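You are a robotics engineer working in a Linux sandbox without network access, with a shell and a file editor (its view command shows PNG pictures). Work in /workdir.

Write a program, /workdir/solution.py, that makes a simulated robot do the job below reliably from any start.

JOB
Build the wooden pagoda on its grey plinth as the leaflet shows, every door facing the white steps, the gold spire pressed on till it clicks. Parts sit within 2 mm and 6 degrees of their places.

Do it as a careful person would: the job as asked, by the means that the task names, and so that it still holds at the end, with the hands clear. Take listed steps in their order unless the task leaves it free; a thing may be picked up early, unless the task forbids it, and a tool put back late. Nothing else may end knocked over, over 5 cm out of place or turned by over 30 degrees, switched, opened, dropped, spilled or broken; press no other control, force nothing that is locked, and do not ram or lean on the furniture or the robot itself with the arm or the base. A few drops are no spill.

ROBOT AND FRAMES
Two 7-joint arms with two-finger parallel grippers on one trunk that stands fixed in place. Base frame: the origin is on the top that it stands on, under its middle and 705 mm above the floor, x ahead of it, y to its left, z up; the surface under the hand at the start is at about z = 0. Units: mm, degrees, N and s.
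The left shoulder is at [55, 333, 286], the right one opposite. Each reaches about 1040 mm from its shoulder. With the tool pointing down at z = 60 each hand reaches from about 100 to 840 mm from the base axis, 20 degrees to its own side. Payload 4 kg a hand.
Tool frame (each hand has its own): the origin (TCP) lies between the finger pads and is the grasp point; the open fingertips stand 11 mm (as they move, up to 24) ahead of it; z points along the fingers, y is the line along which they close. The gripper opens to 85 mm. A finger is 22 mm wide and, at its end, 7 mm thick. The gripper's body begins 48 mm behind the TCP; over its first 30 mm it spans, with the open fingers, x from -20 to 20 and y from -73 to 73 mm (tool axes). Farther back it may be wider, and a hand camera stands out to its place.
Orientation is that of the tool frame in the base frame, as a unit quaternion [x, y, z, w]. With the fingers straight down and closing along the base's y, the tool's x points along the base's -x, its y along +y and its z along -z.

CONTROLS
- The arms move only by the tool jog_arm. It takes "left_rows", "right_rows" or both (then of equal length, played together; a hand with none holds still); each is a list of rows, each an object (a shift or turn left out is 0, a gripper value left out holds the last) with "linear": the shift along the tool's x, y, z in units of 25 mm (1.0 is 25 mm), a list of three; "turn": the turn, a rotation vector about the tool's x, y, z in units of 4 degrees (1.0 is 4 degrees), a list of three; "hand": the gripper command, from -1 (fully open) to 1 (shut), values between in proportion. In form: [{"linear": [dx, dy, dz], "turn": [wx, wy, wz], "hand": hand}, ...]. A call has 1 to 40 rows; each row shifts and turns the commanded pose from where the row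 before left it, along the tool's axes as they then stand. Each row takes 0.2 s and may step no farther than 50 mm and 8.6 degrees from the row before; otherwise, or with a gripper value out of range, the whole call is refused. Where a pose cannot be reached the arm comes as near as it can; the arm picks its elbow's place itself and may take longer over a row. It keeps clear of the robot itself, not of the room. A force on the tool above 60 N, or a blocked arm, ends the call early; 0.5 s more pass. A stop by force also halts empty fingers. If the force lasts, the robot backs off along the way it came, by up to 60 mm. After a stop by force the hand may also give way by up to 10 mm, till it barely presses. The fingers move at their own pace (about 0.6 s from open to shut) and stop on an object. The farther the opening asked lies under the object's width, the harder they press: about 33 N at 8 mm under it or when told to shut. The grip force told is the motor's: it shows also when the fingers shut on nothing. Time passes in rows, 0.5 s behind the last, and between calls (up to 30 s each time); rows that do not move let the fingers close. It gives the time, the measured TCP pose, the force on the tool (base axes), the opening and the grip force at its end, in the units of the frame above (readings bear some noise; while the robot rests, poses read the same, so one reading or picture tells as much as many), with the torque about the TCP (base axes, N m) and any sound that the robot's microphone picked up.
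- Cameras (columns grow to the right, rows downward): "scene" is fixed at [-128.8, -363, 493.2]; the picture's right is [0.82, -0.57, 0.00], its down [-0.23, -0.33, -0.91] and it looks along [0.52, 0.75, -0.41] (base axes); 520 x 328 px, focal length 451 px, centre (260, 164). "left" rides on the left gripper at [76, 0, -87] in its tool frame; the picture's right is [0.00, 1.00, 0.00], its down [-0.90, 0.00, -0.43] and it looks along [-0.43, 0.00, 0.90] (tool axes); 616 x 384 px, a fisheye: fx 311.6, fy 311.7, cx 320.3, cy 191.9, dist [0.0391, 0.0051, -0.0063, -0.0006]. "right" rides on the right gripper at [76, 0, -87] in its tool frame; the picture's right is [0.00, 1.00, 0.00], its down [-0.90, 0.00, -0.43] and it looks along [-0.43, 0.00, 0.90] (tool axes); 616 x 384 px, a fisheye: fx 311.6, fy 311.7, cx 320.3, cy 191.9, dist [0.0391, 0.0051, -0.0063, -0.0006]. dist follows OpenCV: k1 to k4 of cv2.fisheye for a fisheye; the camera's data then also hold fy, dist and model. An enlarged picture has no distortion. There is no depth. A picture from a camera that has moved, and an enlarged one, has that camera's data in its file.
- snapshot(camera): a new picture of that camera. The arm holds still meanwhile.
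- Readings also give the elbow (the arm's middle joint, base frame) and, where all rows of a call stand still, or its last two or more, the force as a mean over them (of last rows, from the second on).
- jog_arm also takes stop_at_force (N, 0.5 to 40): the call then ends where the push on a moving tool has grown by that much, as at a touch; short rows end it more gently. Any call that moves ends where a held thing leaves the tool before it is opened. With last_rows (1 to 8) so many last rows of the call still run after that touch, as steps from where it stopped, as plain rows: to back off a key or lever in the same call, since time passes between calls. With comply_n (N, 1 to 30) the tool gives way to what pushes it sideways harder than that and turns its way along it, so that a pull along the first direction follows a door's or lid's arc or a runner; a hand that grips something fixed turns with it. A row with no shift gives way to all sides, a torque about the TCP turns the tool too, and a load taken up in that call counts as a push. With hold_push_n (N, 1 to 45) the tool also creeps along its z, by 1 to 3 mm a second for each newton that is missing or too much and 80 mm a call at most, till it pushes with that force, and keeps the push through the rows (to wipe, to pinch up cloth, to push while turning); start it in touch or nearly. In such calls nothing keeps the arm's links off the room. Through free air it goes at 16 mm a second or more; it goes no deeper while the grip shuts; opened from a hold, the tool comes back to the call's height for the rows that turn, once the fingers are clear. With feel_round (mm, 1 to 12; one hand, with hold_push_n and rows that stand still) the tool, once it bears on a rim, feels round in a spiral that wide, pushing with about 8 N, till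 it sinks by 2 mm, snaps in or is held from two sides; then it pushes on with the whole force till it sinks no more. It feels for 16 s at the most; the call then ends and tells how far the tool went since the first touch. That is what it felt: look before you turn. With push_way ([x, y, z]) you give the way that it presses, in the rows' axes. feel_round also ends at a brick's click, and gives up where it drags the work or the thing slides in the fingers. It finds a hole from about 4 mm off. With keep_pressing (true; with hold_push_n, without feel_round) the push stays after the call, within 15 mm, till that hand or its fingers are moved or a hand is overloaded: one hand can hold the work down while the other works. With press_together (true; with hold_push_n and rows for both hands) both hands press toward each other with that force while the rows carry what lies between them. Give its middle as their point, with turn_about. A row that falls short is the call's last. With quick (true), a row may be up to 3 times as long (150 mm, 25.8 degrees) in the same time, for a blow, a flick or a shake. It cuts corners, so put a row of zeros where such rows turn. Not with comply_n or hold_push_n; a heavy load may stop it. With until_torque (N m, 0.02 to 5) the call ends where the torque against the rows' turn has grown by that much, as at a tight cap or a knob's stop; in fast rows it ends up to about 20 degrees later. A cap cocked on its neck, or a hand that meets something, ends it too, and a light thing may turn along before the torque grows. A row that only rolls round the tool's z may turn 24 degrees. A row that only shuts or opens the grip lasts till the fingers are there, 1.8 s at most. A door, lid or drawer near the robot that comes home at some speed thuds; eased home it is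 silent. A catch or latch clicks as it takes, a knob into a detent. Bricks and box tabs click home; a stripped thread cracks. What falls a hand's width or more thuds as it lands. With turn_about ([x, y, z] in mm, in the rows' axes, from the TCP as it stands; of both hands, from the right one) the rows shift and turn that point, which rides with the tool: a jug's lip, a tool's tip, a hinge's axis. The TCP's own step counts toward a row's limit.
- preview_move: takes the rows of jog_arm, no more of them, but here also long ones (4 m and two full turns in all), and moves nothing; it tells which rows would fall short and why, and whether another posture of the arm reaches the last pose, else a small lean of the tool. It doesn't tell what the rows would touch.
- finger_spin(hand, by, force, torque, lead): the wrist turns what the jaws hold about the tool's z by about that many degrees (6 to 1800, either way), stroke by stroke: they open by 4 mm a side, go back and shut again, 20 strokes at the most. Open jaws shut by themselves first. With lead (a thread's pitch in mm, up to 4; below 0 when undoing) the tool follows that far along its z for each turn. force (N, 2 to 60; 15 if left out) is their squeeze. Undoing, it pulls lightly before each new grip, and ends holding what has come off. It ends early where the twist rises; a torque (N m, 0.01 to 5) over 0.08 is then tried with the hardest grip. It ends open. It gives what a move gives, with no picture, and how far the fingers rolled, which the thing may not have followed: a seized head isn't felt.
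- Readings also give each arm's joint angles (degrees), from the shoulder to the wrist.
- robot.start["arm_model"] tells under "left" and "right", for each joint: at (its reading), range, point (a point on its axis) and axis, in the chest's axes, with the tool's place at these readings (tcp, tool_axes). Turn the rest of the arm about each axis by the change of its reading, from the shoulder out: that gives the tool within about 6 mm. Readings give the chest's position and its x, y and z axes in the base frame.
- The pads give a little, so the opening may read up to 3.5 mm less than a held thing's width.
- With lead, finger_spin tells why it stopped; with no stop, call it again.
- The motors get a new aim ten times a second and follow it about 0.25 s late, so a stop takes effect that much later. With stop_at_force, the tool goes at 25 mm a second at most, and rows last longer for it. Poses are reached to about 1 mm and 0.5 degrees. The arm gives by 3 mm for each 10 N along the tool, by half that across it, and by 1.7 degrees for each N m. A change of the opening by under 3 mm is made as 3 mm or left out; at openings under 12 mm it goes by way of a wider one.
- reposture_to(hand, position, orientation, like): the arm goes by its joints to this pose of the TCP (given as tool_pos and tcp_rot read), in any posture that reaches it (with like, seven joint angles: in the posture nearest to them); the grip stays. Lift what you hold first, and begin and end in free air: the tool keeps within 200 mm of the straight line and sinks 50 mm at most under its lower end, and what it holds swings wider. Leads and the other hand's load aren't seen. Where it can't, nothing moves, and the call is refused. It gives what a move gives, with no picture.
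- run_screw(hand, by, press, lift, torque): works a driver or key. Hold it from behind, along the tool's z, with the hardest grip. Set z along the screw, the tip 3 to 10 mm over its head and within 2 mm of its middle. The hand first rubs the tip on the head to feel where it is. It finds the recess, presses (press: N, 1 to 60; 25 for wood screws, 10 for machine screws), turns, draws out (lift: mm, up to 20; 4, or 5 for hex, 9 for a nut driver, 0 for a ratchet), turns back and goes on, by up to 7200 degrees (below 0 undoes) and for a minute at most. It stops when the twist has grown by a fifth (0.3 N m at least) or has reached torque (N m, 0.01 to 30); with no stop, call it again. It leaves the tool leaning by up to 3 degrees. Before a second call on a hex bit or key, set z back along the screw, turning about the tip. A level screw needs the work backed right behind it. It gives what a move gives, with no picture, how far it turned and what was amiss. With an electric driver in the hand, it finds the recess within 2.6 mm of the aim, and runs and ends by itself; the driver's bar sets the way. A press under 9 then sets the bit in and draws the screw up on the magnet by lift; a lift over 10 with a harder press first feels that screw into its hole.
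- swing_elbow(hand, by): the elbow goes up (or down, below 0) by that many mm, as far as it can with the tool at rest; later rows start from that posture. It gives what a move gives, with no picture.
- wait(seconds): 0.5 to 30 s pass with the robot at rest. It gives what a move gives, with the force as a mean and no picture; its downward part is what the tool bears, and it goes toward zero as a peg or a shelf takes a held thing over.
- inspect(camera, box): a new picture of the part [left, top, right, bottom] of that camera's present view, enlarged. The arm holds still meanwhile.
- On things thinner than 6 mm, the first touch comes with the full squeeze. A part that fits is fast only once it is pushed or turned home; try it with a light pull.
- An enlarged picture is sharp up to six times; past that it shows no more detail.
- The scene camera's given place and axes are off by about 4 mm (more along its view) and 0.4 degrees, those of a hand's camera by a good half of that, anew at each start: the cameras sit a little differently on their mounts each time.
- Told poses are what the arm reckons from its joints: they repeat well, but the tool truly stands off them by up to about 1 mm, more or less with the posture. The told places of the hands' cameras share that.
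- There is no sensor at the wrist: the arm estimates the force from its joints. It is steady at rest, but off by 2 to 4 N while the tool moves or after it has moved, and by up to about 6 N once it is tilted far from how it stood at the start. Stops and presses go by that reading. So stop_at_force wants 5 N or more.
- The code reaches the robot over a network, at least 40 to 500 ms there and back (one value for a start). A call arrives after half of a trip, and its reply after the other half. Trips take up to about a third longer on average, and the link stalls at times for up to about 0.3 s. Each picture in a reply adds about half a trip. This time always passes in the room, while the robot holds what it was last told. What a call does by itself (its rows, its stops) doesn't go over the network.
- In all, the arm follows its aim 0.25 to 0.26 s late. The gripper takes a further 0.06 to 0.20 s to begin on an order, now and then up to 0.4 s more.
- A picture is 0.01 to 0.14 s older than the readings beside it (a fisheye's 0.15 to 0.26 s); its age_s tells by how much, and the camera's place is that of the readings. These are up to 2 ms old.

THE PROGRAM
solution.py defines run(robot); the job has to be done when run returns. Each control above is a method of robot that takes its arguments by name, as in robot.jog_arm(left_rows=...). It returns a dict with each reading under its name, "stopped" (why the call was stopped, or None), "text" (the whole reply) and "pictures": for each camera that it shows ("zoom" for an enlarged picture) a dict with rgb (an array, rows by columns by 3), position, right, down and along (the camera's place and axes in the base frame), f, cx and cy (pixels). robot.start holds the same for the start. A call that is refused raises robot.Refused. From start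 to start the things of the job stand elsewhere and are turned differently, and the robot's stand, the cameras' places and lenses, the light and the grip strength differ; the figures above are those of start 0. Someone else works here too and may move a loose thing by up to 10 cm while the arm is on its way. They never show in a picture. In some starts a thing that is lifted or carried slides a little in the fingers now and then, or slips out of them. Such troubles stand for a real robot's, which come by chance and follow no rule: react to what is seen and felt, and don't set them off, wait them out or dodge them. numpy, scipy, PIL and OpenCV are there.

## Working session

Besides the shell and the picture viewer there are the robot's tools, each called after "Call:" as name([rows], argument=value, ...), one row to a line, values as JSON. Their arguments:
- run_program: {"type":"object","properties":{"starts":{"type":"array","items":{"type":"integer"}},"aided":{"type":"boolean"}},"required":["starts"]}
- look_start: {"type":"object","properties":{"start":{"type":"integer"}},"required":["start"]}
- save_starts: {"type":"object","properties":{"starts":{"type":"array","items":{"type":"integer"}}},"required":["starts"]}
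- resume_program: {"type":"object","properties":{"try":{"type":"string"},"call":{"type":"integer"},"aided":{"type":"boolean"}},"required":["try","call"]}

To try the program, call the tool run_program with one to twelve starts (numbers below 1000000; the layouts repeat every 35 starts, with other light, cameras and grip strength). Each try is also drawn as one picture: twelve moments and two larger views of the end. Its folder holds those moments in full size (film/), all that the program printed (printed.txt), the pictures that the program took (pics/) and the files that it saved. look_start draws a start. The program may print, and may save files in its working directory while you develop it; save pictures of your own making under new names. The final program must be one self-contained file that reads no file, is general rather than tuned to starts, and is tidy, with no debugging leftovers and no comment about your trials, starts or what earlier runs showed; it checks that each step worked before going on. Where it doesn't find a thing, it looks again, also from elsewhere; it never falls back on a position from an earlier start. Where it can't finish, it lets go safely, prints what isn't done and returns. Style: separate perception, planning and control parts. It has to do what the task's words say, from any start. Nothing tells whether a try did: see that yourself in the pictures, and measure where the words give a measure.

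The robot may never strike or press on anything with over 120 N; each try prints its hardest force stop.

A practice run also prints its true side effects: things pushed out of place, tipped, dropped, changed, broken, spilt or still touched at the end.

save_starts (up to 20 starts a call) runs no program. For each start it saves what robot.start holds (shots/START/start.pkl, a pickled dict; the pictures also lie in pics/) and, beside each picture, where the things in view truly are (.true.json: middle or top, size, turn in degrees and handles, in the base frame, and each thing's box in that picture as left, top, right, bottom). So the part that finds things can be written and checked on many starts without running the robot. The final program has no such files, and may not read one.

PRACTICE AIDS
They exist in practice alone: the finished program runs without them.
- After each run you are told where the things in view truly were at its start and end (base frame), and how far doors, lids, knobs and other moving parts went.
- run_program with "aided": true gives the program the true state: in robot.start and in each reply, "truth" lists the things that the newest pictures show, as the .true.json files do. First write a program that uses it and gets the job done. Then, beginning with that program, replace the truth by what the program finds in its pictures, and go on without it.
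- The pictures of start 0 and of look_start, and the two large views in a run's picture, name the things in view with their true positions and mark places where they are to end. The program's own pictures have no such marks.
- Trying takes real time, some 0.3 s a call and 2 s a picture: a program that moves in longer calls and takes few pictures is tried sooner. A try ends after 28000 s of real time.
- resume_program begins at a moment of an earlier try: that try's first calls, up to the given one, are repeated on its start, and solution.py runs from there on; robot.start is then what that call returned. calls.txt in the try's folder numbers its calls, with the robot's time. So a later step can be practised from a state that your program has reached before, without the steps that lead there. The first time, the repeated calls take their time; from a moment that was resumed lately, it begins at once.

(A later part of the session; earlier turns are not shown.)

```bash
cd /workdir && cat src/e_plan.py src/d_kinematics.py
```

```text
@dataclass
class Load:
    """A part in the fingers: its pose in the tool frame, and the width between the pads."""
    part: Part
    grip: np.ndarray
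    width: float

    @property
    def lean(self):
        return 180 - tilt_of(self.grip)

    def tool_for(self, T):
        return T @ inverse(self.grip)


@dataclass
class Grips:
    """Ways to hold a part: its poses in the tool frame, their costs, and the width between the pads."""
    poses: np.ndarray
    costs: np.ndarray
    width: float


def hand_spheres(opening, load=None):
    """Centres in the tool frame and radii of spheres round the hand, its camera and its load."""
    tip, half = fingertip(opening), opening / 2
    spheres = [(x, s * (half + 6), tip - back, 6) for x in (-5, 5) for s in (-1, 1) for back in (6, 18, 30)]
    spheres += [(0, s * y, z, r) for s in (-1, 1) for y, z, r in ((half + 14, tip - 52, 19), (52, -68, 22))]
    spheres += [(0, 0, z, 43) for z in (-90, -135, -180, -225, -270)] + [(80, y, -100, 25) for y in (-15, 15)]
    if load:
        spheres += [(*point, 1) for point in apply(load.grip, load.part.shell)]
    return np.array(spheres)[:, :3], np.array(spheres)[:, 3]


def arm_spheres(kinematics, q, opening, load=None):
    """Centres (n, m, 3) and radii (m) of spheres round an arm, from its upper arm outward."""
    points, tools = kinematics.forward(q)
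    shares = np.linspace(0.25, 1, 5)[:, None]
    links = [points[:, None, a] * (1 - shares) + points[:, None, b] * shares for a, b in ((1, 3), (3, 5))]
    centres, radii = hand_spheres(opening, load)
    hand = centres @ tools[:, :3, :3].transpose(0, 2, 1) + tools[:, None, :3, 3]
    return np.concatenate([*links, hand], 1), np.concatenate([np.full(5, 52), np.full(5, 47), radii])


class Room:
    """Where the parts are, and how much space one arm has while the other rests."""

    def __init__(self, arms):
        self.arms = arms
        self.places = {}                # poses of the resting parts
        self.traces = {}                # where the lost parts were last
        self.spots = {}                 # level places on which the parts have stood
        self.tried = []                 # tool poses that led to nothing
        self.ground = np.empty((0, 2))  # outline of the area from the robot out to the kit
        self.caution = 0.0              # how much higher the arms keep after they have met something

    def note(self, part, T):
        self.places[part] = T
        self.traces.pop(part, None)
        corners = part.at(T)[:, :2]
        points = np.vstack([self.ground, corners, corners * (0, 1) + (self.arms[0].base[0], 0)])
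        self.ground = points[ConvexHull(points).vertices]

    def bodies(self, without=()):
        return [(part.solids + part.extras, T) for part, T in self.places.items() if part not in without]

    def crossing_height(self):
        return max([TRAY_RIM + self.caution, *(part.at(T)[:, 2].max() for part, T in self.traces.items())])

    def _off_parts(self, centres, radii, without):
        gaps = np.full(centres.shape[:2], 99.0)
        for solids, T in self.bodies(without):
            local = apply(inverse(T), centres)
            near = np.linalg.norm(local, axis=-1) - radii < 130
            for solid in solids:
                gaps[near] = np.minimum(gaps[near], solid.distance(local[near]) - np.broadcast_to(radii, near.shape)[near])
        return gaps.min(1)

    def _off_robot(self, arm, centres, radii):
        other = next(one for one in self.arms if one is not arm)
        posts = [(*one.base[:2], z, 52) for one in self.arms for z in range(0, 350, 40)]
        posts = np.array(posts + [(0, 0, z, 50) for z in range(0, 1100, 50)])
        others, sizes = arm_spheres(other.kinematics, RESTING, OPEN)
        others, sizes = np.vstack([posts[:, :3], others[0]]), np.concatenate([posts[:, 3], sizes])
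        gaps = cdist(centres[:, 2:].reshape(-1, 3), others).reshape(len(centres), -1, len(others)) - sizes
        return (gaps.min(2) - radii[2:]).min(1)

    def _off_surroundings(self, centres, radii):
        """Unknown things stand round the kit, so the arms keep inside a funnel over it."""
        if not len(self.ground):
            return np.full(len(centres), 99.0)
        planes = ConvexHull(self.ground).equations
        outside = (centres[..., :2] @ planes[:, :2].T + planes[:, 2]).max(-1)
        height = centres[..., 2] - self.caution
        over_slope = np.maximum((height - 1.8 * (outside - 45)) / 2.06, height - 280)
        sides = [arm.base[1] for arm in self.arms]
        left, right = max(self.ground[:, 1].max() + 65, max(sides) + 85), min(self.ground[:, 1].min() - 65, min(sides) - 85)
        walls = [left - centres[..., 1], centres[..., 1] - right, max(self.ground[:, 0].max() + 240, 620) - centres[..., 0]]
        return (np.minimum.reduce([over_slope, *walls]) - radii)[:, 2:].min(1)

    def clearance(self, arm, q, opening, load=None, without=(), floor=-np.inf):
        """The least gap, for each posture, between the arm and all that it must not touch.

        Only the fingertips and the load may go under the trays' rims, and nothing under the floor.
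        """
        centres, radii = arm_spheres(arm.kinematics, np.nan_to_num(q), opening, load)
        floors = np.where(radii > 6, max(floor, TRAY_RIM), floor)
        return np.minimum.reduce([self._off_parts(centres, radii, without), self._off_robot(arm, centres, radii) - 10,
                                  self._off_surroundings(centres, radii), (centres[..., 2] - radii - floors).min(1)])

    def strain(self, arm, tools, opening, load=None, without=()):
        """A cost for each tool pose that grows near obstacles, joint limits and failures; infinite beyond."""
        q = arm.kinematics.solve(tools)
        slack = np.minimum(arm.kinematics.slack(q), np.nan_to_num(np.minimum(q[:, 3] - 18, WRIST_ROLL - np.abs(q[:, 6]))))
        cost = np.full(len(q), np.inf)
        usable = slack > 2
        if usable.any():
            gaps = self.clearance(arm, q[usable], opening, load, without)
            cost[usable] = (np.where(gaps > -3, 4 * ramp(gaps, 20, 0) ** 2 + 40 * ramp(gaps, 0, -3), np.inf)
                            + 4 * ramp(slack[usable], 12, 2) ** 2 + np.abs(q[usable, 6]) / 180)
        for T in self.tried:
            change = tools - T
            cost += 6 * ramp(np.linalg.norm(change[:, :3, 3], axis=1) / 80 + np.linalg.norm(change[:, :3, :3], axis=(1, 2)), 1, 0)
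        return cost


def raised(tools, height):
    tools = np.array(tools)
    tools[..., 2, 3] += height
    return tools


def drawn_back(tool, distance):
    """The tool moved as nearly upward as it can go without crossing its closing line."""
    return shifted(tool, distance * unit(UP - tool[2, 1] * tool[:3, 1]))


def line(A, B, step, turn=7.0):
    """Tool poses from A to B in even steps, without A."""
    shift, rotation = B[:3, 3] - A[:3, 3], turn_between(A, B)
    count = int(np.ceil(max(np.linalg.norm(shift) / step, np.linalg.norm(rotation) / turn, 1e-6)))
    return [pose(A[:3, 3] + shift * k / count, A[:3, :3] @ turned(rotation * k / count)) for k in range(1, count + 1)]


def thinned(tools, step):
    """As few of the closely set tool poses as keep the steps between them short; without the first."""
    kept = [tools[0]]
    for before, T in zip(tools, tools[1:]):
        if len(line(kept[-1], T, step)) > 1:
            kept.append(before)
    return [*kept[1:], tools[-1]]


def swing(postures, step):
    """Postures along straight lines through the given ones, no more than `step` degrees apart; without the first."""
    return np.vstack([np.linspace(a, b, int(np.abs(b - a)[:6].max() / step) + 2)[1:] for a, b in zip(postures, postures[1:])])


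def climb(arm, tool, posture, height):
    """The postures in which the tool rises straight to a height; None if it cannot."""
    if height <= tool[2, 3]:
        return posture[None]
    q = arm.kinematics.solve(line(tool, raised(tool, height - tool[2, 3]), 15), posture[2])
    return q if arm.kinematics.slack(q).min() > 1 and q[-1, 3] > 15 else None


def keeps_gap(room, arm, first, last, gap):
    """Whether the swing between two postures keeps the gap; from an end that has less, it has to lead away."""
    q = swing([first, last], 1)
    ends = room.clearance(arm, np.array([first, last]), arm.opening, arm.load) - 2
    gain = 1.5 * np.arange(len(q))
    needed = np.minimum(gap, np.minimum(ends[0] + gain, ends[1] + gain[::-1]))
    return (room.clearance(arm, q, arm.opening, arm.load, floor=room.crossing_height()) > needed).all()


def waypoints(room, arm, gap):
    """Free postures with the hand pointing down, scattered over the arm's side of the room."""
    rng = np.random.default_rng(0)
    points = rng.uniform((0, -450, 120), (520, 450, 620), (600, 3)) + arm.base * (0, 1, 0)
    q = arm.kinematics.solve([pose(point, POINTING_DOWN) for point in points])
    q[:, 6] = rng.uniform(-WRIST_ROLL, WRIST_ROLL, len(q))
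    q = np.vstack([RESTING, q[arm.kinematics.slack(q) > 5]])
    return q[room.clearance(arm, q, arm.opening, arm.load) > gap]


def detour(room, arm, first, last, gap):
    """A way between two postures by one waypoint or two that keeps the gap; or None."""
    def length(postures):
        return np.linalg.norm(np.diff(postures, axis=0) * (1, 1, 1, 1, 1, 1, 0.3), axis=1).sum()

    outward, inward = [], []
    for q in sorted(waypoints(room, arm, gap), key=lambda q: length([first, q, last]))[:150]:
        reached = keeps_gap(room, arm, first, q, gap), keeps_gap(room, arm, q, last, gap)
        if all(reached):
            return [first, q, last]
        for found, hit in zip((outward, inward), reached):
            found += [q] if hit else []
    ways = sorted(([first, a, b, last] for a in outward for b in inward), key=length)
    return next((way for way in ways[:200] if keeps_gap(room, arm, way[1], way[2], gap)), None)


def clear_climbs(room, arm, tool, posture, gap):
    """Heights to which the tool can rise straight without losing room, and its postures there."""
    gap = min(gap, room.clearance(arm, posture[None], arm.opening, arm.load)[0] - 2)
    climbs = {max(tool[2, 3], height): climb(arm, tool, posture, height) for height in range(0, 481, 30)}
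    return [(height, path[-1]) for height, path in climbs.items()
            if path is not None and room.clearance(arm, path, arm.opening, arm.load).min() > gap]


def plan_route(room, arm, goal, posture=None):
    """The simplest clear way to the goal: how far to rise, postures to swing through, how far to sink; or None."""
    posture = arm.kinematics.solve(goal)[0] if posture is None else posture
    for gap in 20, 10, 2:
        ends = clear_climbs(room, arm, arm.tool, arm.joints, gap), clear_climbs(room, arm, goal, posture, gap)
        pairs = sorted(itertools.product(*ends), key=lambda pair: max(pair[0][0], pair[1][0]))
        direct = next((pair for pair in pairs if keeps_gap(room, arm, pair[0][1], pair[1][1], gap)), None)
        (start, first), (end, last) = direct or [min(climbs, key=lambda one: abs(one[0] - 270)) for climbs in ends]
        postures = [first, last] if direct else detour(room, arm, first, last, gap)
        if postures:
            return start - arm.tool[2, 3], postures, end - goal[2, 3]
    return None


@functools.cache
def wall_grips(part, steepest):
    """Ways to hold a part between two walls, with the hand leant by up to so many degrees."""
    low, high = part.grip_span
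    leans = [lean for lean in (*range(0, 36, 7), *range(42, 181, 6)) if lean <= steepest]
    poses, costs = [], []
    for yaw, lean in itertools.product(range(0, 360, part.period or 30), {*leans, *(-lean for lean in leans)}):
        axes = tool_axes(yaw, lean)
        if abs(lean) <= MOUNTING_LEAN[part.kind]:
            depth = min((high - low) / 2, 11)
            bearing = low - depth * axes[2, 2] + 9 * abs(axes[2, 0])
        else:
            bearing, depth = (19, 6) if part.kind == "storey" else (9, 0.5)
        poses.append(inverse(pose(UP * bearing - axes[:, 2] * (fingertip(part.grip_width) - depth), axes)))
        costs.append(min(abs(lean), 42) / (5 if part.kind == "storey" else 3))
    return Grips(np.array(poses), np.array(costs), part.grip_width)


@functools.cache
def eave_grips(part, depth=18):
    """Ways to pinch a roof by an eave, between its underside and its slope."""
    width = 4 + 12 * depth / ((part.width - part.grip_width) / 2 - 1)
    point = (0, depth - part.width / 2 - fingertip(width), width / 2)
    tools = [upright((0, 0, 0), yaw) @ pose(point, spin((1, 0, 0), -90) @ spin(UP, roll))
             for yaw in range(0, 360, 90) for roll in (0, 180)]
    return Grips(np.linalg.inv(tools), np.zeros(len(tools)), width - 1.5)


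def mounting_grips(part):
    return wall_grips(part, MOUNTING_LEAN[part.kind])


def righting_grips(part, T):
    """The grips with which a part in this pose can be set more upright."""
    if part.kind != "roof":
        return wall_grips(part, 180)
    return eave_grips(part) if tilt_of(T) > 60 else mounting_grips(part)


def seats_like(part, T):
    """All poses that count as the same place for the part."""
    return [T] if part.kind == "storey" else [T @ upright((0, 0, 0), yaw) for yaw in range(0, 360, part.period or 30)]


def station_costs(room, arm, part, poses, grips):
    """The cost (poses, grips) of taking or leaving the part in each pose with each grip."""
    tools = np.array(poses)[:, None] @ np.linalg.inv(grips.poses)
    tips = np.vstack([pad.corners for pad in pads(grips.width)])
    lowest = (tools[..., 2, :3] @ tips.T).min(-1) + tools[..., 2, 3] - np.array([[part.foot(T)] for T in poses])
    lean = np.degrees(np.arccos(np.clip(-tools[..., 2, 2], -1, 1)))
    usable = (lowest > (-2 if arm.load else 0.5)) & (lean < (68 if arm.load else 62)) & np.isfinite(grips.costs)
    usable &= (np.abs(tools[..., 2, 1]) < 0.45) | (part.kind == "roof")
    cost = np.where(usable, lean / 40 + (lean / 36) ** 3 + 12 * np.abs(tools[..., 2, 1]), np.inf)
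    if usable.any():
        cost[usable] += (room.strain(arm, tools[usable], grips.width + GRIP_PLAY, without=[part])
                         + room.strain(arm, raised(tools[usable], LOOK_HEIGHT), OPEN, without=[part]))
    return cost


def transfer_costs(room, arm, part, grips, poses, goals, extra):
    """The cost (poses, grips) of taking the part from each pose to the best goal; the goals cost `extra`."""
    taking = station_costs(room, arm, part, poses, grips) + grips.costs
    grips = Grips(grips.poses, taking.min(0), grips.width)
    return taking + (station_costs(room, arm, part, goals, grips) + np.reshape(extra, (-1, 1))).min(0)


def plan_transfer(room, part, grips, goals, extra=0.0):
    """The arm and load with which the part goes most easily to one of the goals; or (None, None)."""
    best = (np.inf, None, None)
    for arm in room.arms if len(goals) else []:
        cost = transfer_costs(room, arm, part, grips, [room.places[part]], goals, extra)[0]
        best = min(best, (cost.min(), arm, Load(part, grips.poses[cost.argmin()], grips.width)), key=lambda plan: plan[0])
    return best[1:]


def plan_goal(room, arm, goals, extra=0.0):
    """The goal at which the arm can leave its load most easily; or None."""
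    if len(goals):
        grips = Grips(arm.load.grip[None], np.zeros(1), arm.load.width)
        cost = station_costs(room, arm, arm.load.part, goals, grips)[:, 0] + extra
        if np.isfinite(cost.min()):
            return goals[cost.argmin()]
    return None


def free_spots(room, part, near):
    """Level places that have room for the part, with the widths of what stood there; the nearest first."""
    spots = []
    for owner, spot in room.spots.items():
        gaps = [np.linalg.norm((T - spot)[:2, 3]) - 0.6 * (other.width + part.width)
                for other, T in room.places.items() if other is not part]
        if owner.width >= part.width and min(gaps, default=1) > (-12 if owner is part else 0):
            spots.append((spot, owner.width))
    return sorted(spots, key=lambda spot: np.linalg.norm((spot[0] - near)[:2, 3]))


def righting_stages(part, now):
    """The stances in which a part may be let go, stage by stage from upright back to its present one."""
    tips = [(0,)]
    if tilt_of(now) > 60:
        tips = {"storey": [(0, 20)], "roof": [(35, 50)], "spire": tips}[part.kind]
    if tilt_of(now) > 135 and part.kind == "storey":
        tips.append((90, 105))
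    stages = [[lying(part, tip, roll, 0) for tip in stage for roll in (range(0, 360, 90) if tip else [0])] for stage in tips]
    return [*stages, [raised(now, -part.foot(now))]]


def plan_stopovers(room, part, now, seats):
    """Poses in which the part can be left for a new grip, and the costs of going on from them to a seat."""
    spots = free_spots(room, part, now)[:4]
    stopovers, costs = [], []
    goals, extra = seats, 0.0
    for stances in righting_stages(part, now) if spots else []:
        poses, own = [], []
        for (spot, width), yaw, T in itertools.product(spots, range(0, 360, 30), stances):
            poses.append(spot @ upright((0, 0, 0), yaw) @ shifted(T, apply(settled(part, T), part.middle) * (-1, -1, 0)))
            overhangs = part.period and yaw % 90 and width < 1.3 * part.width
            tumble = abs(tilt_of(T) - tilt_of(settled(part, T)))
            own.append(np.linalg.norm((spot - now)[:2, 3]) / 100 + (8 if overhangs else 0) + tumble / 6)
        rests = [settled(part, T) for T in poses]
        grips = righting_grips(part, rests[0]) if stopovers else mounting_grips(part)
        onward = np.min([transfer_costs(room, arm, part, grips, rests, goals, extra).min(1) for arm in room.arms], 0)
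        goals, extra = poses, own + np.minimum(onward, np.min(extra) + 60) + 10
        stopovers, costs = stopovers + goals, [*costs, *extra]
    return stopovers, np.array(costs)


def in_view(room, arm, tool, points, without=()):
    """Which points the hand's camera would see from this tool pose."""
    shown = arm.lens.inside(arm.pixels(points, tool), 12)
    return shown & ~hidden(apply(tool, arm.eye), points, arm.covers(tool) + room.bodies(without), 2.0)


def views_of(point, distance):
    """Tool poses that have the point in the picture, from many sides."""
    spots = [(10, 0), (-15, 0), (-15, 0.5), (-15, -0.5), (45, 0.55), (45, -0.55)]
    return np.array([pose(point, tool_axes(yaw, lean)) @ pose((-x, -side * (distance + 87), -distance))
                     for yaw in range(0, 360, 30) for lean in (0, 18, -18) for x, side in spots])


def plan_view(room, arms, tools, worth):
    """The arm and tool pose with the most `worth(arm, tool)` for the least cost; or (None, None)."""
    best = (-np.inf, None, None)
    for arm in arms:
        cost = room.strain(arm, tools, arm.opening, arm.load)
        cost += np.nan_to_num(np.abs(arm.kinematics.solve(tools) - arm.joints).max(1)) / 60
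        for i in np.flatnonzero(np.isfinite(cost)):
            value = worth(arm, tools[i])
            if value > 0:
                best = max(best, (20 * value - cost[i], arm, tools[i]), key=lambda view: view[0])
    return best[1:]


def plan_opposite_views(room, foot):
    """An arm, and two tool poses from which it sees the whole tower from opposite sides; or (None, [])."""
    pairs = np.array([[upright(foot, yaw + side) @ pose((distance, 0, 275), tool_axes(180)) for side in (0, 180)]
                      for yaw in range(0, 180, 15) for distance in (100, 70)])
    costs = np.array([room.strain(arm, pairs.reshape(-1, 4, 4), OPEN).reshape(-1, 2).sum(1) for arm in room.arms])
    arm, pair = np.unravel_index(costs.argmin(), costs.shape)
    return (room.arms[arm], pairs[pair]) if np.isfinite(costs.min()) else (None, [])


# ======================================================================
# Planning
# ======================================================================
OPEN = 85.0
GRIP_PLAY = 16.0        # how much wider than a part the fingers come and go
LOOK_HEIGHT = 70.0      # how far over a grasp the hand stops to look
WRIST_ROLL = 140.0      # beyond this roll the arm would swing its elbow out
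RESTING = np.array([12, -8, 0, 50, 0, 70, 0])               # the posture in which an idle arm waits
MOUNTING_LEAN = {"storey": 35, "roof": 35, "spire": 14}     # the most that the hand leans against what it mounts


class Kinematics:
    """One arm's chain of joints; the upper arm's roll selects the posture."""

    def __init__(self, model, chest):
        self.points = apply(chest, model["point"])
        self.axes = unit(np.array(model["axis"]) @ chest[:3, :3].T)
        self.tool = chest @ pose(model["tcp"], Rotation.from_matrix(np.array(model["tool_axes"]).T).as_matrix())
        self.low, self.high = np.array(model["range"], float).T
        for j, angle in enumerate(model["at"]):
            R = spin(self.axes[j], -angle)
            undo = pose(self.points[j] - R @ self.points[j], R)
            self.points[j + 1:] = apply(undo, self.points[j + 1:])
            self.axes[j + 1:] = self.axes[j + 1:] @ R.T
            self.tool = undo @ self.tool
        self.shoulder = self._foot(0, self.points[1])
        self.wrist = self._foot(4, self.points[5])

    def _foot(self, j, point):
        return self.points[j] + self.axes[j] * ((point - self.points[j]) @ self.axes[j])

    def forward(self, q):
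        """Joint points (n, 7, 3) and tool poses (n, 4, 4) for joint angles (n, 7)."""
        q = np.atleast_2d(q)
        T = np.tile(np.eye(4), (len(q), 1, 1))
        points = np.empty((len(q), 7, 3))
        for j in range(7):
            points[:, j] = T[:, :3, :3] @ self.points[j] + T[:, :3, 3]
            step = np.tile(np.eye(4), (len(q), 1, 1))
            step[:, :3, :3] = spin(self.axes[j], q[:, j])
            step[:, :3, 3] = self.points[j] - step[:, :3, :3] @ self.points[j]
            T = T @ step
        return points, T @ self.tool

    @staticmethod
    def _angle(axis, a, b):
        a, b = (v - (v @ axis)[..., None] * axis for v in (a, b))
        return np.degrees(np.arctan2(np.cross(a, b) @ axis, (a * b).sum(-1)))

    def _angle_pair(self, j, a, b, side):
        """Angles of the square joints j and j + 1 that carry vector a to vector b."""
        first, second = self.axes[j], self.axes[j + 1]
        u, v = b @ first, a @ second
        w = side * np.sqrt((b * b).sum(-1) - u * u - v * v)
        between = u[..., None] * first + v[..., None] * second + w[..., None] * np.cross(first, second)
        return self._angle(first, between, b), self._angle(second, a, between)

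    def solve(self, tools, roll=0.0):
        """Elbow-up joint angles (n, 7) for tool poses (n, 4, 4); NaN out of reach."""
        tools = np.asarray(tools).reshape(-1, 4, 4)
        A, P = self.axes, self.points
        q = np.zeros((len(tools), 7))
        q[:, 2] = roll
        reach = tools[:, :3, :3] @ apply(inverse(self.tool), self.wrist) + tools[:, :3, 3] - self.shoulder
        upper = spin(A[2], -q[:, 2]) @ (self.shoulder - P[2]) + P[2] - P[3]
        fore = self.wrist - P[3]
        with np.errstate(invalid="ignore"):
            aside = (upper - fore) @ A[3]
            a, b = (np.sqrt((v * v).sum(-1) - (v @ A[3]) ** 2) for v in (upper, fore))
            inner = np.arccos((a * a + b * b + aside ** 2 - (reach ** 2).sum(-1)) / (2 * a * b))
            q[:, 3] = wrap(self._angle(A[3], fore, upper) - np.degrees(inner))
            bent = spin(A[3], q[:, 3]) @ fore + P[3] - P[2]
            rolled = (spin(A[2], q[:, 2]) @ bent[..., None])[..., 0] + P[2] - self.shoulder
            q[:, 0], q[:, 1] = self._angle_pair(0, rolled, reach, np.sign(np.cross(A[0], A[1])[0]))
            arm = spin(A[0], q[:, 0]) @ spin(A[1], q[:, 1]) @ spin(A[2], q[:, 2]) @ spin(A[3], q[:, 3])
            rest = arm.transpose(0, 2, 1) @ tools[:, :3, :3] @ self.tool[:3, :3].T
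            side = np.sign(np.cross(A[4], A[5])[0] * A[6][2])
            q[:, 4], q[:, 5] = self._angle_pair(4, np.tile(A[6], (len(q), 1)), rest @ A[6], side)
            last = (spin(A[4], q[:, 4]) @ spin(A[5], q[:, 5])).transpose(0, 2, 1) @ rest
            q[:, 6] = self._angle(A[6], A[5], last @ A[5])
        return q

    def slack(self, q):
        """Degrees left to the nearest joint limit; negative out of reach."""
        return np.nan_to_num(np.minimum(q - self.low, self.high - q).min(-1), nan=-99.0)
```

```bash
cd /workdir && cat src/a_geometry.py src/b_shapes.py src/c0_picture.py src/c1_fit.py
```

```text
import collections
import contextlib
import functools
import itertools
from dataclasses import dataclass, field

import cv2
import numpy as np
from scipy.spatial import ConvexHull
from scipy.spatial.distance import cdist
from scipy.spatial.transform import Rotation

# ======================================================================
# Geometry
# ======================================================================
UP = np.array([0.0, 0.0, 1.0])
POINTING_DOWN = np.diag([-1.0, 1.0, -1.0])


def unit(v):
    v = np.asarray(v, float)
    return v / np.maximum(np.linalg.norm(v, axis=-1, keepdims=True), 1e-12)


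def wrap(degrees, period=360.0):
    return (degrees + period / 2) % period - period / 2


def spin(axis, degrees):
    """Rotation matrices about one axis, for one angle or an array of them."""
    x, y, z = axis
    cross = np.array([[0, -z, y], [z, 0, -x], [-y, x, 0]], float)
    a = np.radians(degrees)[..., None, None]
    return np.eye(3) + np.sin(a) * cross + (1 - np.cos(a)) * (cross @ cross)


def pose(position=(0, 0, 0), rotation=np.eye(3)):
    T = np.eye(4)
    T[:3, :3], T[:3, 3] = rotation, position
    return T


def upright(position, yaw=0.0):
    return pose(position, spin(UP, yaw))


def inverse(T):
    return pose(-T[:3, :3].T @ T[:3, 3], T[:3, :3].T)


def apply(T, points):
    return np.asarray(points, float) @ T[:3, :3].T + T[:3, 3]


def shifted(T, shift):
    return pose(T[:3, 3] + shift, T[:3, :3])


def yaw_of(T):
    return np.degrees(np.arctan2(T[1, 0] - T[0, 1], T[0, 0] + T[1, 1]))


def tilt_of(T):
    return np.degrees(np.arccos(np.clip(T[2, 2], -1, 1)))


def turn_between(A, B):
    """Rotation vector in degrees that takes frame A to frame B, in A's axes."""
    return np.degrees(Rotation.from_matrix(A[:3, :3].T @ B[:3, :3]).as_rotvec())


def turned(degrees):
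    return Rotation.from_rotvec(np.radians(degrees)).as_matrix()


def nudged(T, pivot, change):
    """The pose after a shift and a turn (six numbers, base axes) about one of its own points."""
    R = turned(change[3:]) @ T[:3, :3]
    return pose(apply(T, pivot) + change[:3] - R @ pivot, R)


def tool_axes(yaw, pitch=0.0):
    """Fingers down, turned about the vertical, then leant about the closing line."""
    return spin(UP, yaw) @ POINTING_DOWN @ spin((0, 1, 0), pitch)


class Solid:
    """A convex body of one colour: the hull of its corners."""

    def __init__(self, corners, colour):
        self.corners, self.colour = np.asarray(corners, float), colour
        hull = ConvexHull(self.corners)
        self.middle = self.corners.mean(0)
        self.triangles, self.facets = self.corners[hull.simplices], hull.equations
        self.planes = np.unique(hull.equations.round(5), axis=0)
        pairs = [(i, j, np.delete(hull.simplices[i], k)) for i, row in enumerate(hull.neighbors)
                 for k, j in enumerate(row) if i < j]
        self.sides = np.array([p[:2] for p in pairs])
        self.edges = self.corners[np.array([p[2] for p in pairs])]

    def outline(self, eye, spacing):
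        """Points and directions along the outline that is seen from the eye."""
        facing = self.facets[:, :3] @ eye + self.facets[:, 3] > 0
        a, b = self.edges[facing[self.sides[:, 0]] != facing[self.sides[:, 1]]].transpose(1, 0, 2)
        lengths = np.linalg.norm(b - a, axis=1)
        ends = np.cumsum(lengths)
        along = np.arange(spacing / 2, ends[-1] if len(ends) else 0, spacing)
        i = np.searchsorted(ends[:-1], along)
        directions = unit(b - a)[i]
        return b[i] - directions * (ends[i] - along)[:, None], directions

    def skin(self, spacing):
        """Points spread evenly over the surface, with their normals."""
        a, b, c = self.triangles.transpose(1, 0, 2)
        ends = np.cumsum(np.linalg.norm(np.cross(b - a, c - a), axis=1) / 2)
        i = np.searchsorted(ends[:-1], np.arange(0.5, ends[-1] / spacing ** 2) * spacing ** 2)
        u, v = (np.arange(len(i)) * np.array([[0.754878], [0.569840]]) + 0.5) % 1
        u, v = np.where(u + v > 1, [1 - u, 1 - v], [u, v])
        return a[i] + u[:, None] * (b - a)[i] + v[:, None] * (c - a)[i], self.facets[i, :3]

    def hides(self, eye, points, margin=-0.25):
        """Whether the body, grown by the margin, stands between the eye and each point."""
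        start = self.planes[:, :3] @ eye + self.planes[:, 3] - margin
        rate = (points - eye) @ self.planes[:, :3].T
        rate[np.abs(rate) < 1e-9] = 1e-9
        t = -start / rate
        return np.where(rate < 0, t, 0).max(1).clip(0) < np.where(rate > 0, t, 1).min(1).clip(None, 1)

    def distance(self, points):
        """Distance of the points from the body; somewhat short off its edges."""
        return (points @ self.planes[:, :3].T + self.planes[:, 3]).max(-1)


def block(x, y, z, colour):
    return Solid(list(itertools.product(x, y, z)), colour)


def square(profile, colour):
    """A square body through (height, width) pairs."""
    return Solid([(sx * w / 2, sy * w / 2, z) for z, w in profile for sx in (-1, 1) for sy in (-1, 1)], colour)


def lathed(profile, colour):
    """A round body through (height, diameter) pairs."""
    angles = np.linspace(0, 2 * np.pi, 24, endpoint=False)
    return Solid([(d / 2 * np.cos(a), d / 2 * np.sin(a), z) for z, d in profile for a in angles], colour)


def hidden(eye, points, bodies, margin=-0.25):
    """Whether any of the (solids, pose) bodies hides each point from the eye."""
    result = np.zeros(len(points), bool)
    for solids, T in bodies:
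        back = inverse(T)
        local_eye, local = apply(back, eye), apply(back, points)
        for solid in solids:
            result |= solid.hides(local_eye, local, margin)
    return result


# ======================================================================
# The kit (each part's origin is the middle of its underside, -y its front)
# ======================================================================
TENON = 10.0
TRAY_FLOOR = 6.0
TRAY_RIM = 14.0


@dataclass(eq=False)
class Part:
    name: str
    kind: str
    colour: str
    solids: list
    width: float
    seat: float         # height at which the next part rests on this one
    grip_width: float
    grip_span: tuple    # heights between which the pads may bear
    period: float       # turn after which its shape repeats; 0 if round
    rests: tuple        # tilts at which it lies still on a level surface
    extras: list = field(default_factory=list)

    @property
    def corners(self):
        return np.vstack([solid.corners for solid in self.solids])

    def shell(self):
        """Points along the edges of its main body."""
        edges = self.solids[0].edges
        points = np.linspace(edges[:, 0], edges[:, 1], 5).reshape(-1, 3)
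        return points[np.unique(np.round(points / 12), axis=0, return_index=True)[1]]

    @property
    def height(self):
        return self.corners[:, 2].max()

    @property
    def middle(self):
        return np.array([0, 0, self.height / 2])

    def at(self, T):
        """Its corners in this pose."""
        return apply(T, self.corners)

    def foot(self, T):
        """The height of its lowest point in this pose."""
        return self.at(T)[:, 2].min()


def tenon(foot, width):
    return square([(foot, width), (foot + TENON - 1.5, width), (foot + TENON, width - 3)], "wood")


def storey(size, width, tenon_width):
    solids = [square([(0, width), (34, width)], "red"), tenon(34, tenon_width)]
    return Part(f"{size} storey", "storey", "red", solids, width, 34, width, (11, 34), 90, (0, 90, 180))


def roof(size, width, collar, top, seat=26):
    solids = [square([(0, width), (4, width), (16, collar + 2)], "green"),
              square([(16, collar), (26, collar)], "gold"), *top]
    inner, outer = collar / 2 + 1, width / 2 + 1
    ribs = [Solid(apply(upright((0, 0, 0), yaw), [(r + s, r - s, z + up) for r, z in ((inner, 15), (outer, 5))
                                                  for s in (-1.5, 1.5) for up in (0, 4)]), "gold")
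            for yaw in (0, 90, 180, 270)]
    return Part(f"{size} roof", "roof", "green", solids, width, seat, collar, (17.5, 26), 90, (0, 145), ribs)


def slab(width, foot, top):
    """A tier of the plinth, with eased edges and cut back at the front for the steps."""
    half = width / 2
    return Solid([(x, y, z) for z, ease in ((foot, 1), (foot + 1, 0), (top - 1, 0), (top, 1))
                  for x in (ease - half, half - ease) for y in (ease + 5 - half, half - ease)], "grey")


STEPS = [block((-19.8, 19.8), (-69, -54), (0, 8.5), "white"), block((-19.8, 19.8), (-53, -40), (15, 19.5), "white")]
PLINTH = Part("plinth", "plinth", "grey", [slab(120, 0, 16), slab(92, 14, 24), tenon(24, 28), *STEPS], 120, 24, 0, (0, 0), 360, (0,))
SPIRE = Part("spire", "spire", "gold", [
    lathed([(0, 20), (16, 20), (19, 12)], "gold"), lathed([(19, 11), (23, 16), (27, 9)], "gold"),
    lathed([(27, 8), (30, 11), (40, 2)], "gold")], 20, 40, 20, (6, 16), 0, (0, 90))
PIN = [lathed([(26, 10), (28, 10)], "wood"), lathed([(28, 6), (35, 6), (36, 4)], "wood")]
LEAFLET_ORDER = [
    storey("large", 56, 28), roof("large", 100, 34, [tenon(26, 24)]),
    storey("medium", 48, 24), roof("medium", 86, 30, [tenon(26, 20)]),
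    storey("small", 40, 20), roof("small", 72, 26, PIN, 28), SPIRE]
KIT = [PLINTH, *LEAFLET_ORDER]


def fingertip(opening):
    """How far the fingertips stand ahead of the TCP; their linkage swings them forward."""
    return np.sqrt(57.15 ** 2 - (opening / 2 - 5) ** 2) - 32.0


def pads(opening):
    tip = fingertip(opening)
    profile = ((10.8, 37.5), (10.8, 4), (9.6, 1.2), (6.8, 0))
    return [Solid([(sx * x, sy * (opening / 2 + y), tip - back) for x, back in profile for sx in (-1, 1) for y in (0, 7)],
                  "grey") for sy in (-1, 1)]


@functools.cache
def hand_solids(opening):
    """The parts of the gripper that its own camera sees, in the tool frame."""
    tip, half = fingertip(opening), opening / 2
    fingers = [block((-11, 11), (s * (half + 6), s * (half + 14)), (tip - 40, tip - 6), "black") for s in (-1, 1)]
    links = [Solid([(x, s * y, z) for x in (-19, 19) for y, z in
                    ((half - 2, tip - 40), (half + 30, tip - 36), (half + 32, tip - 52), (70, -85), (10, -85))], "black")
             for s in (-1, 1)]
    return [*pads(opening), *fingers, *links]


# ======================================================================
# Perception
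# ======================================================================
WORK_AREA = np.array([[-150, -1000], [750, 1000]])


def ramp(values, zero, one):
    return np.clip((values - zero) / (one - zero), 0, 1)


class Picture:
    """A picture with its camera; `white` is the colour that a neutral grey has in it."""

    def __init__(self, data, white=(1, 1, 1)):
        self.rgb = np.asarray(data["rgb"]).astype(np.float32) * np.float32(np.mean(white) / np.array(white))
        self.height, self.width = self.rgb.shape[:2]
        axes = np.array([data["right"], data["down"], data["along"]], float).T
        self.axes = Rotation.from_matrix(axes).as_matrix()
        self.eye = np.array(data["position"], float)
        self.focal = np.array([data["f"], data.get("fy", data["f"])], float)
        self.centre = np.array([data["cx"], data["cy"]], float) - 0.5
        self.fisheye = np.array(data["dist"], float) if data.get("model") == "fisheye" else None

    @property
    def pose(self):
        return pose(self.eye, self.axes)

    def colours(self):
        """How surely each pixel has each of the kit's colours, from 0 to 1."""
        r, g, b = np.log(cv2.GaussianBlur(self.rgb, (0, 0), 1.2) + 2).transpose(2, 0, 1)
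        warm, yellow = r - g, g - b
        return {"red": ramp(warm, 0.42, 0.68) * ramp(yellow - 0.7 * warm, 0.25, 0.02),
                "green": ramp(warm, -0.12, -0.40) * ramp(yellow, 0.15, 0.35),
                "gold": ramp(yellow, 0.52, 0.70) * ramp(warm, -0.05, 0.10) * ramp(warm, 0.65, 0.50),
                "grey": ramp(yellow, 0.25, 0.13) * ramp(yellow, -0.30, -0.18) * ramp(np.abs(warm), 0.22, 0.13)}

    def _bent(self, angle):
        return angle * (1 + sum(k * angle ** (2 * i + 2) for i, k in enumerate(self.fisheye)))

    def project(self, points):
        c = (np.asarray(points, float) - self.eye) @ self.axes
        if self.fisheye is None:
            flat = c[..., :2] / np.maximum(c[..., 2:], 1e-3)
        else:
            r = np.maximum(np.linalg.norm(c[..., :2], axis=-1, keepdims=True), 1e-9)
            flat = c[..., :2] / r * self._bent(np.minimum(np.arctan2(r, c[..., 2:]), 1.5))
        return flat * self.focal + self.centre

    def rays(self, pixels):
        flat = (np.asarray(pixels, float) - self.centre) / self.focal
        if self.fisheye is not None:
            r = np.maximum(np.linalg.norm(flat, axis=-1, keepdims=True), 1e-9)
            angles = np.linspace(0, 1.4, 200)
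            flat = flat / r * np.tan(np.interp(r, self._bent(angles), angles))
        return unit(np.concatenate([flat, np.ones_like(flat[..., :1])], -1) @ self.axes.T)

    def on_level(self, pixels, z):
        """Where the pixels' rays meet the level plane at height z."""
        rays = self.rays(pixels)
        return self.eye + rays * (z - self.eye[2]) / np.minimum(rays[..., 2:], -1e-3)

    def inside(self, pixels, border=1.0):
        limit = np.array([self.width, self.height]) - 1 - border
        return ((pixels >= border) & (pixels <= limit)).all(-1)

    def scale(self, point):
        """Pixels per millimetre at a point."""
        offset = np.asarray(point) - self.eye
        return self.focal[0] / (np.linalg.norm(offset) if self.fisheye is not None else abs(offset @ self.axes[:, 2]))


def sample(image, pixels):
    """The image's values at fractional pixels of any array shape."""
    flat = np.asarray(pixels, np.float32).reshape(-1, 2)
    rows = -(-len(flat) // 1024)
    grid = np.resize(flat, (rows, 1024, 2)) if len(flat) else np.zeros((1, 1, 2), np.float32)
    values = cv2.remap(image, grid, None, cv2.INTER_LINEAR, borderMode=cv2.BORDER_REPLICATE)
    return values.reshape(-1, *image.shape[2:])[:len(flat)].reshape(*np.shape(pixels)[:-1], *image.shape[2:])


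def contrast_image(rgb, blur, shade):
    """Two channels of hue that shadows leave alone, and the brightness with the weight `shade`."""
    image = cv2.GaussianBlur(rgb, (0, 0), blur)
    hue = image / (image.mean(2, keepdims=True) + 8)
    level = cv2.blur(image.mean(2), (41, 41)) + 8
    return np.dstack([hue @ np.float32([[1, 0.5], [-1, 0.5], [0, -1]]), shade * image.mean(2) / level])


@dataclass
class Fit:
    pose: np.ndarray
    agreement: float    # share of the outline that lies on edges of the picture
    coverage: float     # share of the outline that the picture shows


def visible_outline(picture, solids, T, covers, extras, spacing):
    """Outline points in view, their outward directions in the picture, and their share of all."""
    eye = apply(inverse(T), picture.eye)
    parts = [solid.outline(eye, spacing) for solid in solids]
    middles = np.vstack([np.tile(solid.middle, (len(p), 1)) for solid, (p, _) in zip(solids, parts)])
    local, directions = (np.vstack(column) for column in zip(*parts))
    own = ~hidden(eye, local, [(solids, np.eye(4))]) & ~hidden(eye, local, [(extras, np.eye(4))], 0.5)
    points = apply(T, local[own])
    pixels = picture.project(points)
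    along = unit(picture.project(apply(T, local[own] + 0.2 * directions[own])) - pixels)
    normals = along[:, ::-1] * [1, -1]
    normals *= np.sign(((pixels - picture.project(apply(T, middles[own]))) * normals).sum(1))[:, None]
    shown = picture.inside(pixels, 4) & ~hidden(picture.eye, points, covers, 1.0)
    return points[shown], normals[shown], shown.mean() if len(shown) else 0.0


def edge_offsets(image, pixels, normals, reach, stride):
    """How far along each normal the best edge lies, in pixels, and its strength."""
    steps = np.arange(-np.ceil(reach / stride) - 2, np.ceil(reach / stride) + 3) * stride
    tangents = normals[:, ::-1] * [1, -1]
    grid = pixels[:, None] + steps[:, None] * normals[:, None]
    profile = sum(sample(image, grid + k * stride * tangents[:, None]) for k in (-2, 0, 2)) / 3
    slope = np.linalg.norm(profile[:, 2:] - profile[:, :-2], axis=-1)
    before, here, after = slope[:, :-2], slope[:, 1:-1], slope[:, 2:]
    peaks = np.where((here >= before) & (here > after), here, 0)
    best = (peaks * np.exp(-0.5 * (steps[2:-2] / reach) ** 2)).argmax(1)
    a, b, c = (v[np.arange(len(best)), best] for v in (before, here, after))
    fraction = np.clip(0.5 * (a - c) / np.minimum(a - 2 * b + c, -1e-9), -0.5, 0.5)
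    return steps[2:-2][best] + fraction * stride, peaks[np.arange(len(best)), best]


def fit_edges(picture, solids, guess, doubt, covers=(), extras=(), reach=4.0, axes=np.eye(3)):
    """Move a model from the guess till its outline lies on the picture's edges.

    `doubt` holds how far the guess may be off: three shifts (mm) and three turns
    (degrees) along the given axes. `reach` is the first search distance in mm.
    """
    pivot = np.mean([solid.middle for solid in solids], 0)
    centre = apply(guess, pivot)
    scale = picture.scale(centre)
    size = np.ptp(np.vstack([solid.corners for solid in solids]), axis=0).max()
    frame = np.kron(np.eye(2), axes)
    stiffness = frame @ np.diag(1 / np.maximum(doubt, 1e-3) ** 2) @ frame.T
    change, T, agreement, coverage = np.zeros(6), guess, 0.0, 0.0
    finest = max(0.6, 2.0 / scale)
    hued = len({solid.colour for solid in solids} - {"grey"}) > 0
    for search in np.geomspace(max(reach, finest), finest, 4):
        stride = max(1.0, search * scale / 8)
        image = contrast_image(picture.rgb, stride, np.interp(search - finest, (0.4, 1.8), (0.5, 0.1)) if hued else 0.6)
        for _ in range(3):
            points, normals, coverage = visible_outline(picture, solids, T, covers, extras, size / 45)
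            if len(points) < 12:
                return Fit(guess, 0.0, coverage)
            pixels = picture.project(points)
            offsets, strength = edge_offsets(image, pixels, normals, search * scale, stride)
            offsets, trust = offsets / scale, np.clip(strength / 0.12, 0, 1) ** 2
            arms = points - centre - change[:3]
            motions = [np.tile(e, (len(arms), 1)) for e in np.eye(3)] + [np.cross(e, arms) * np.pi / 180 for e in np.eye(3)]
            J = np.stack([((picture.project(points + 0.1 * m) - pixels) * normals).sum(1) for m in motions], 1) / (0.1 * scale)
            step = np.zeros(6)
            for tolerance in (2, 1, 0.6, 0.4, 0.35, 0.35):
                weights = trust / (1 + ((offsets - J @ step) / (tolerance * search)) ** 2) ** 2 * (12 / len(points)) / (0.2 * search) ** 2
                step = np.linalg.solve(J.T @ (J * weights[:, None]) + stiffness, J.T @ (weights * offsets) - stiffness @ change)
            change += step
            T = nudged(guess, pivot, change)
            agreement = np.mean((np.abs(offsets - J @ step) < 0.75 * finest) & (strength > 0.03))
    return Fit(T, agreement, coverage)
```

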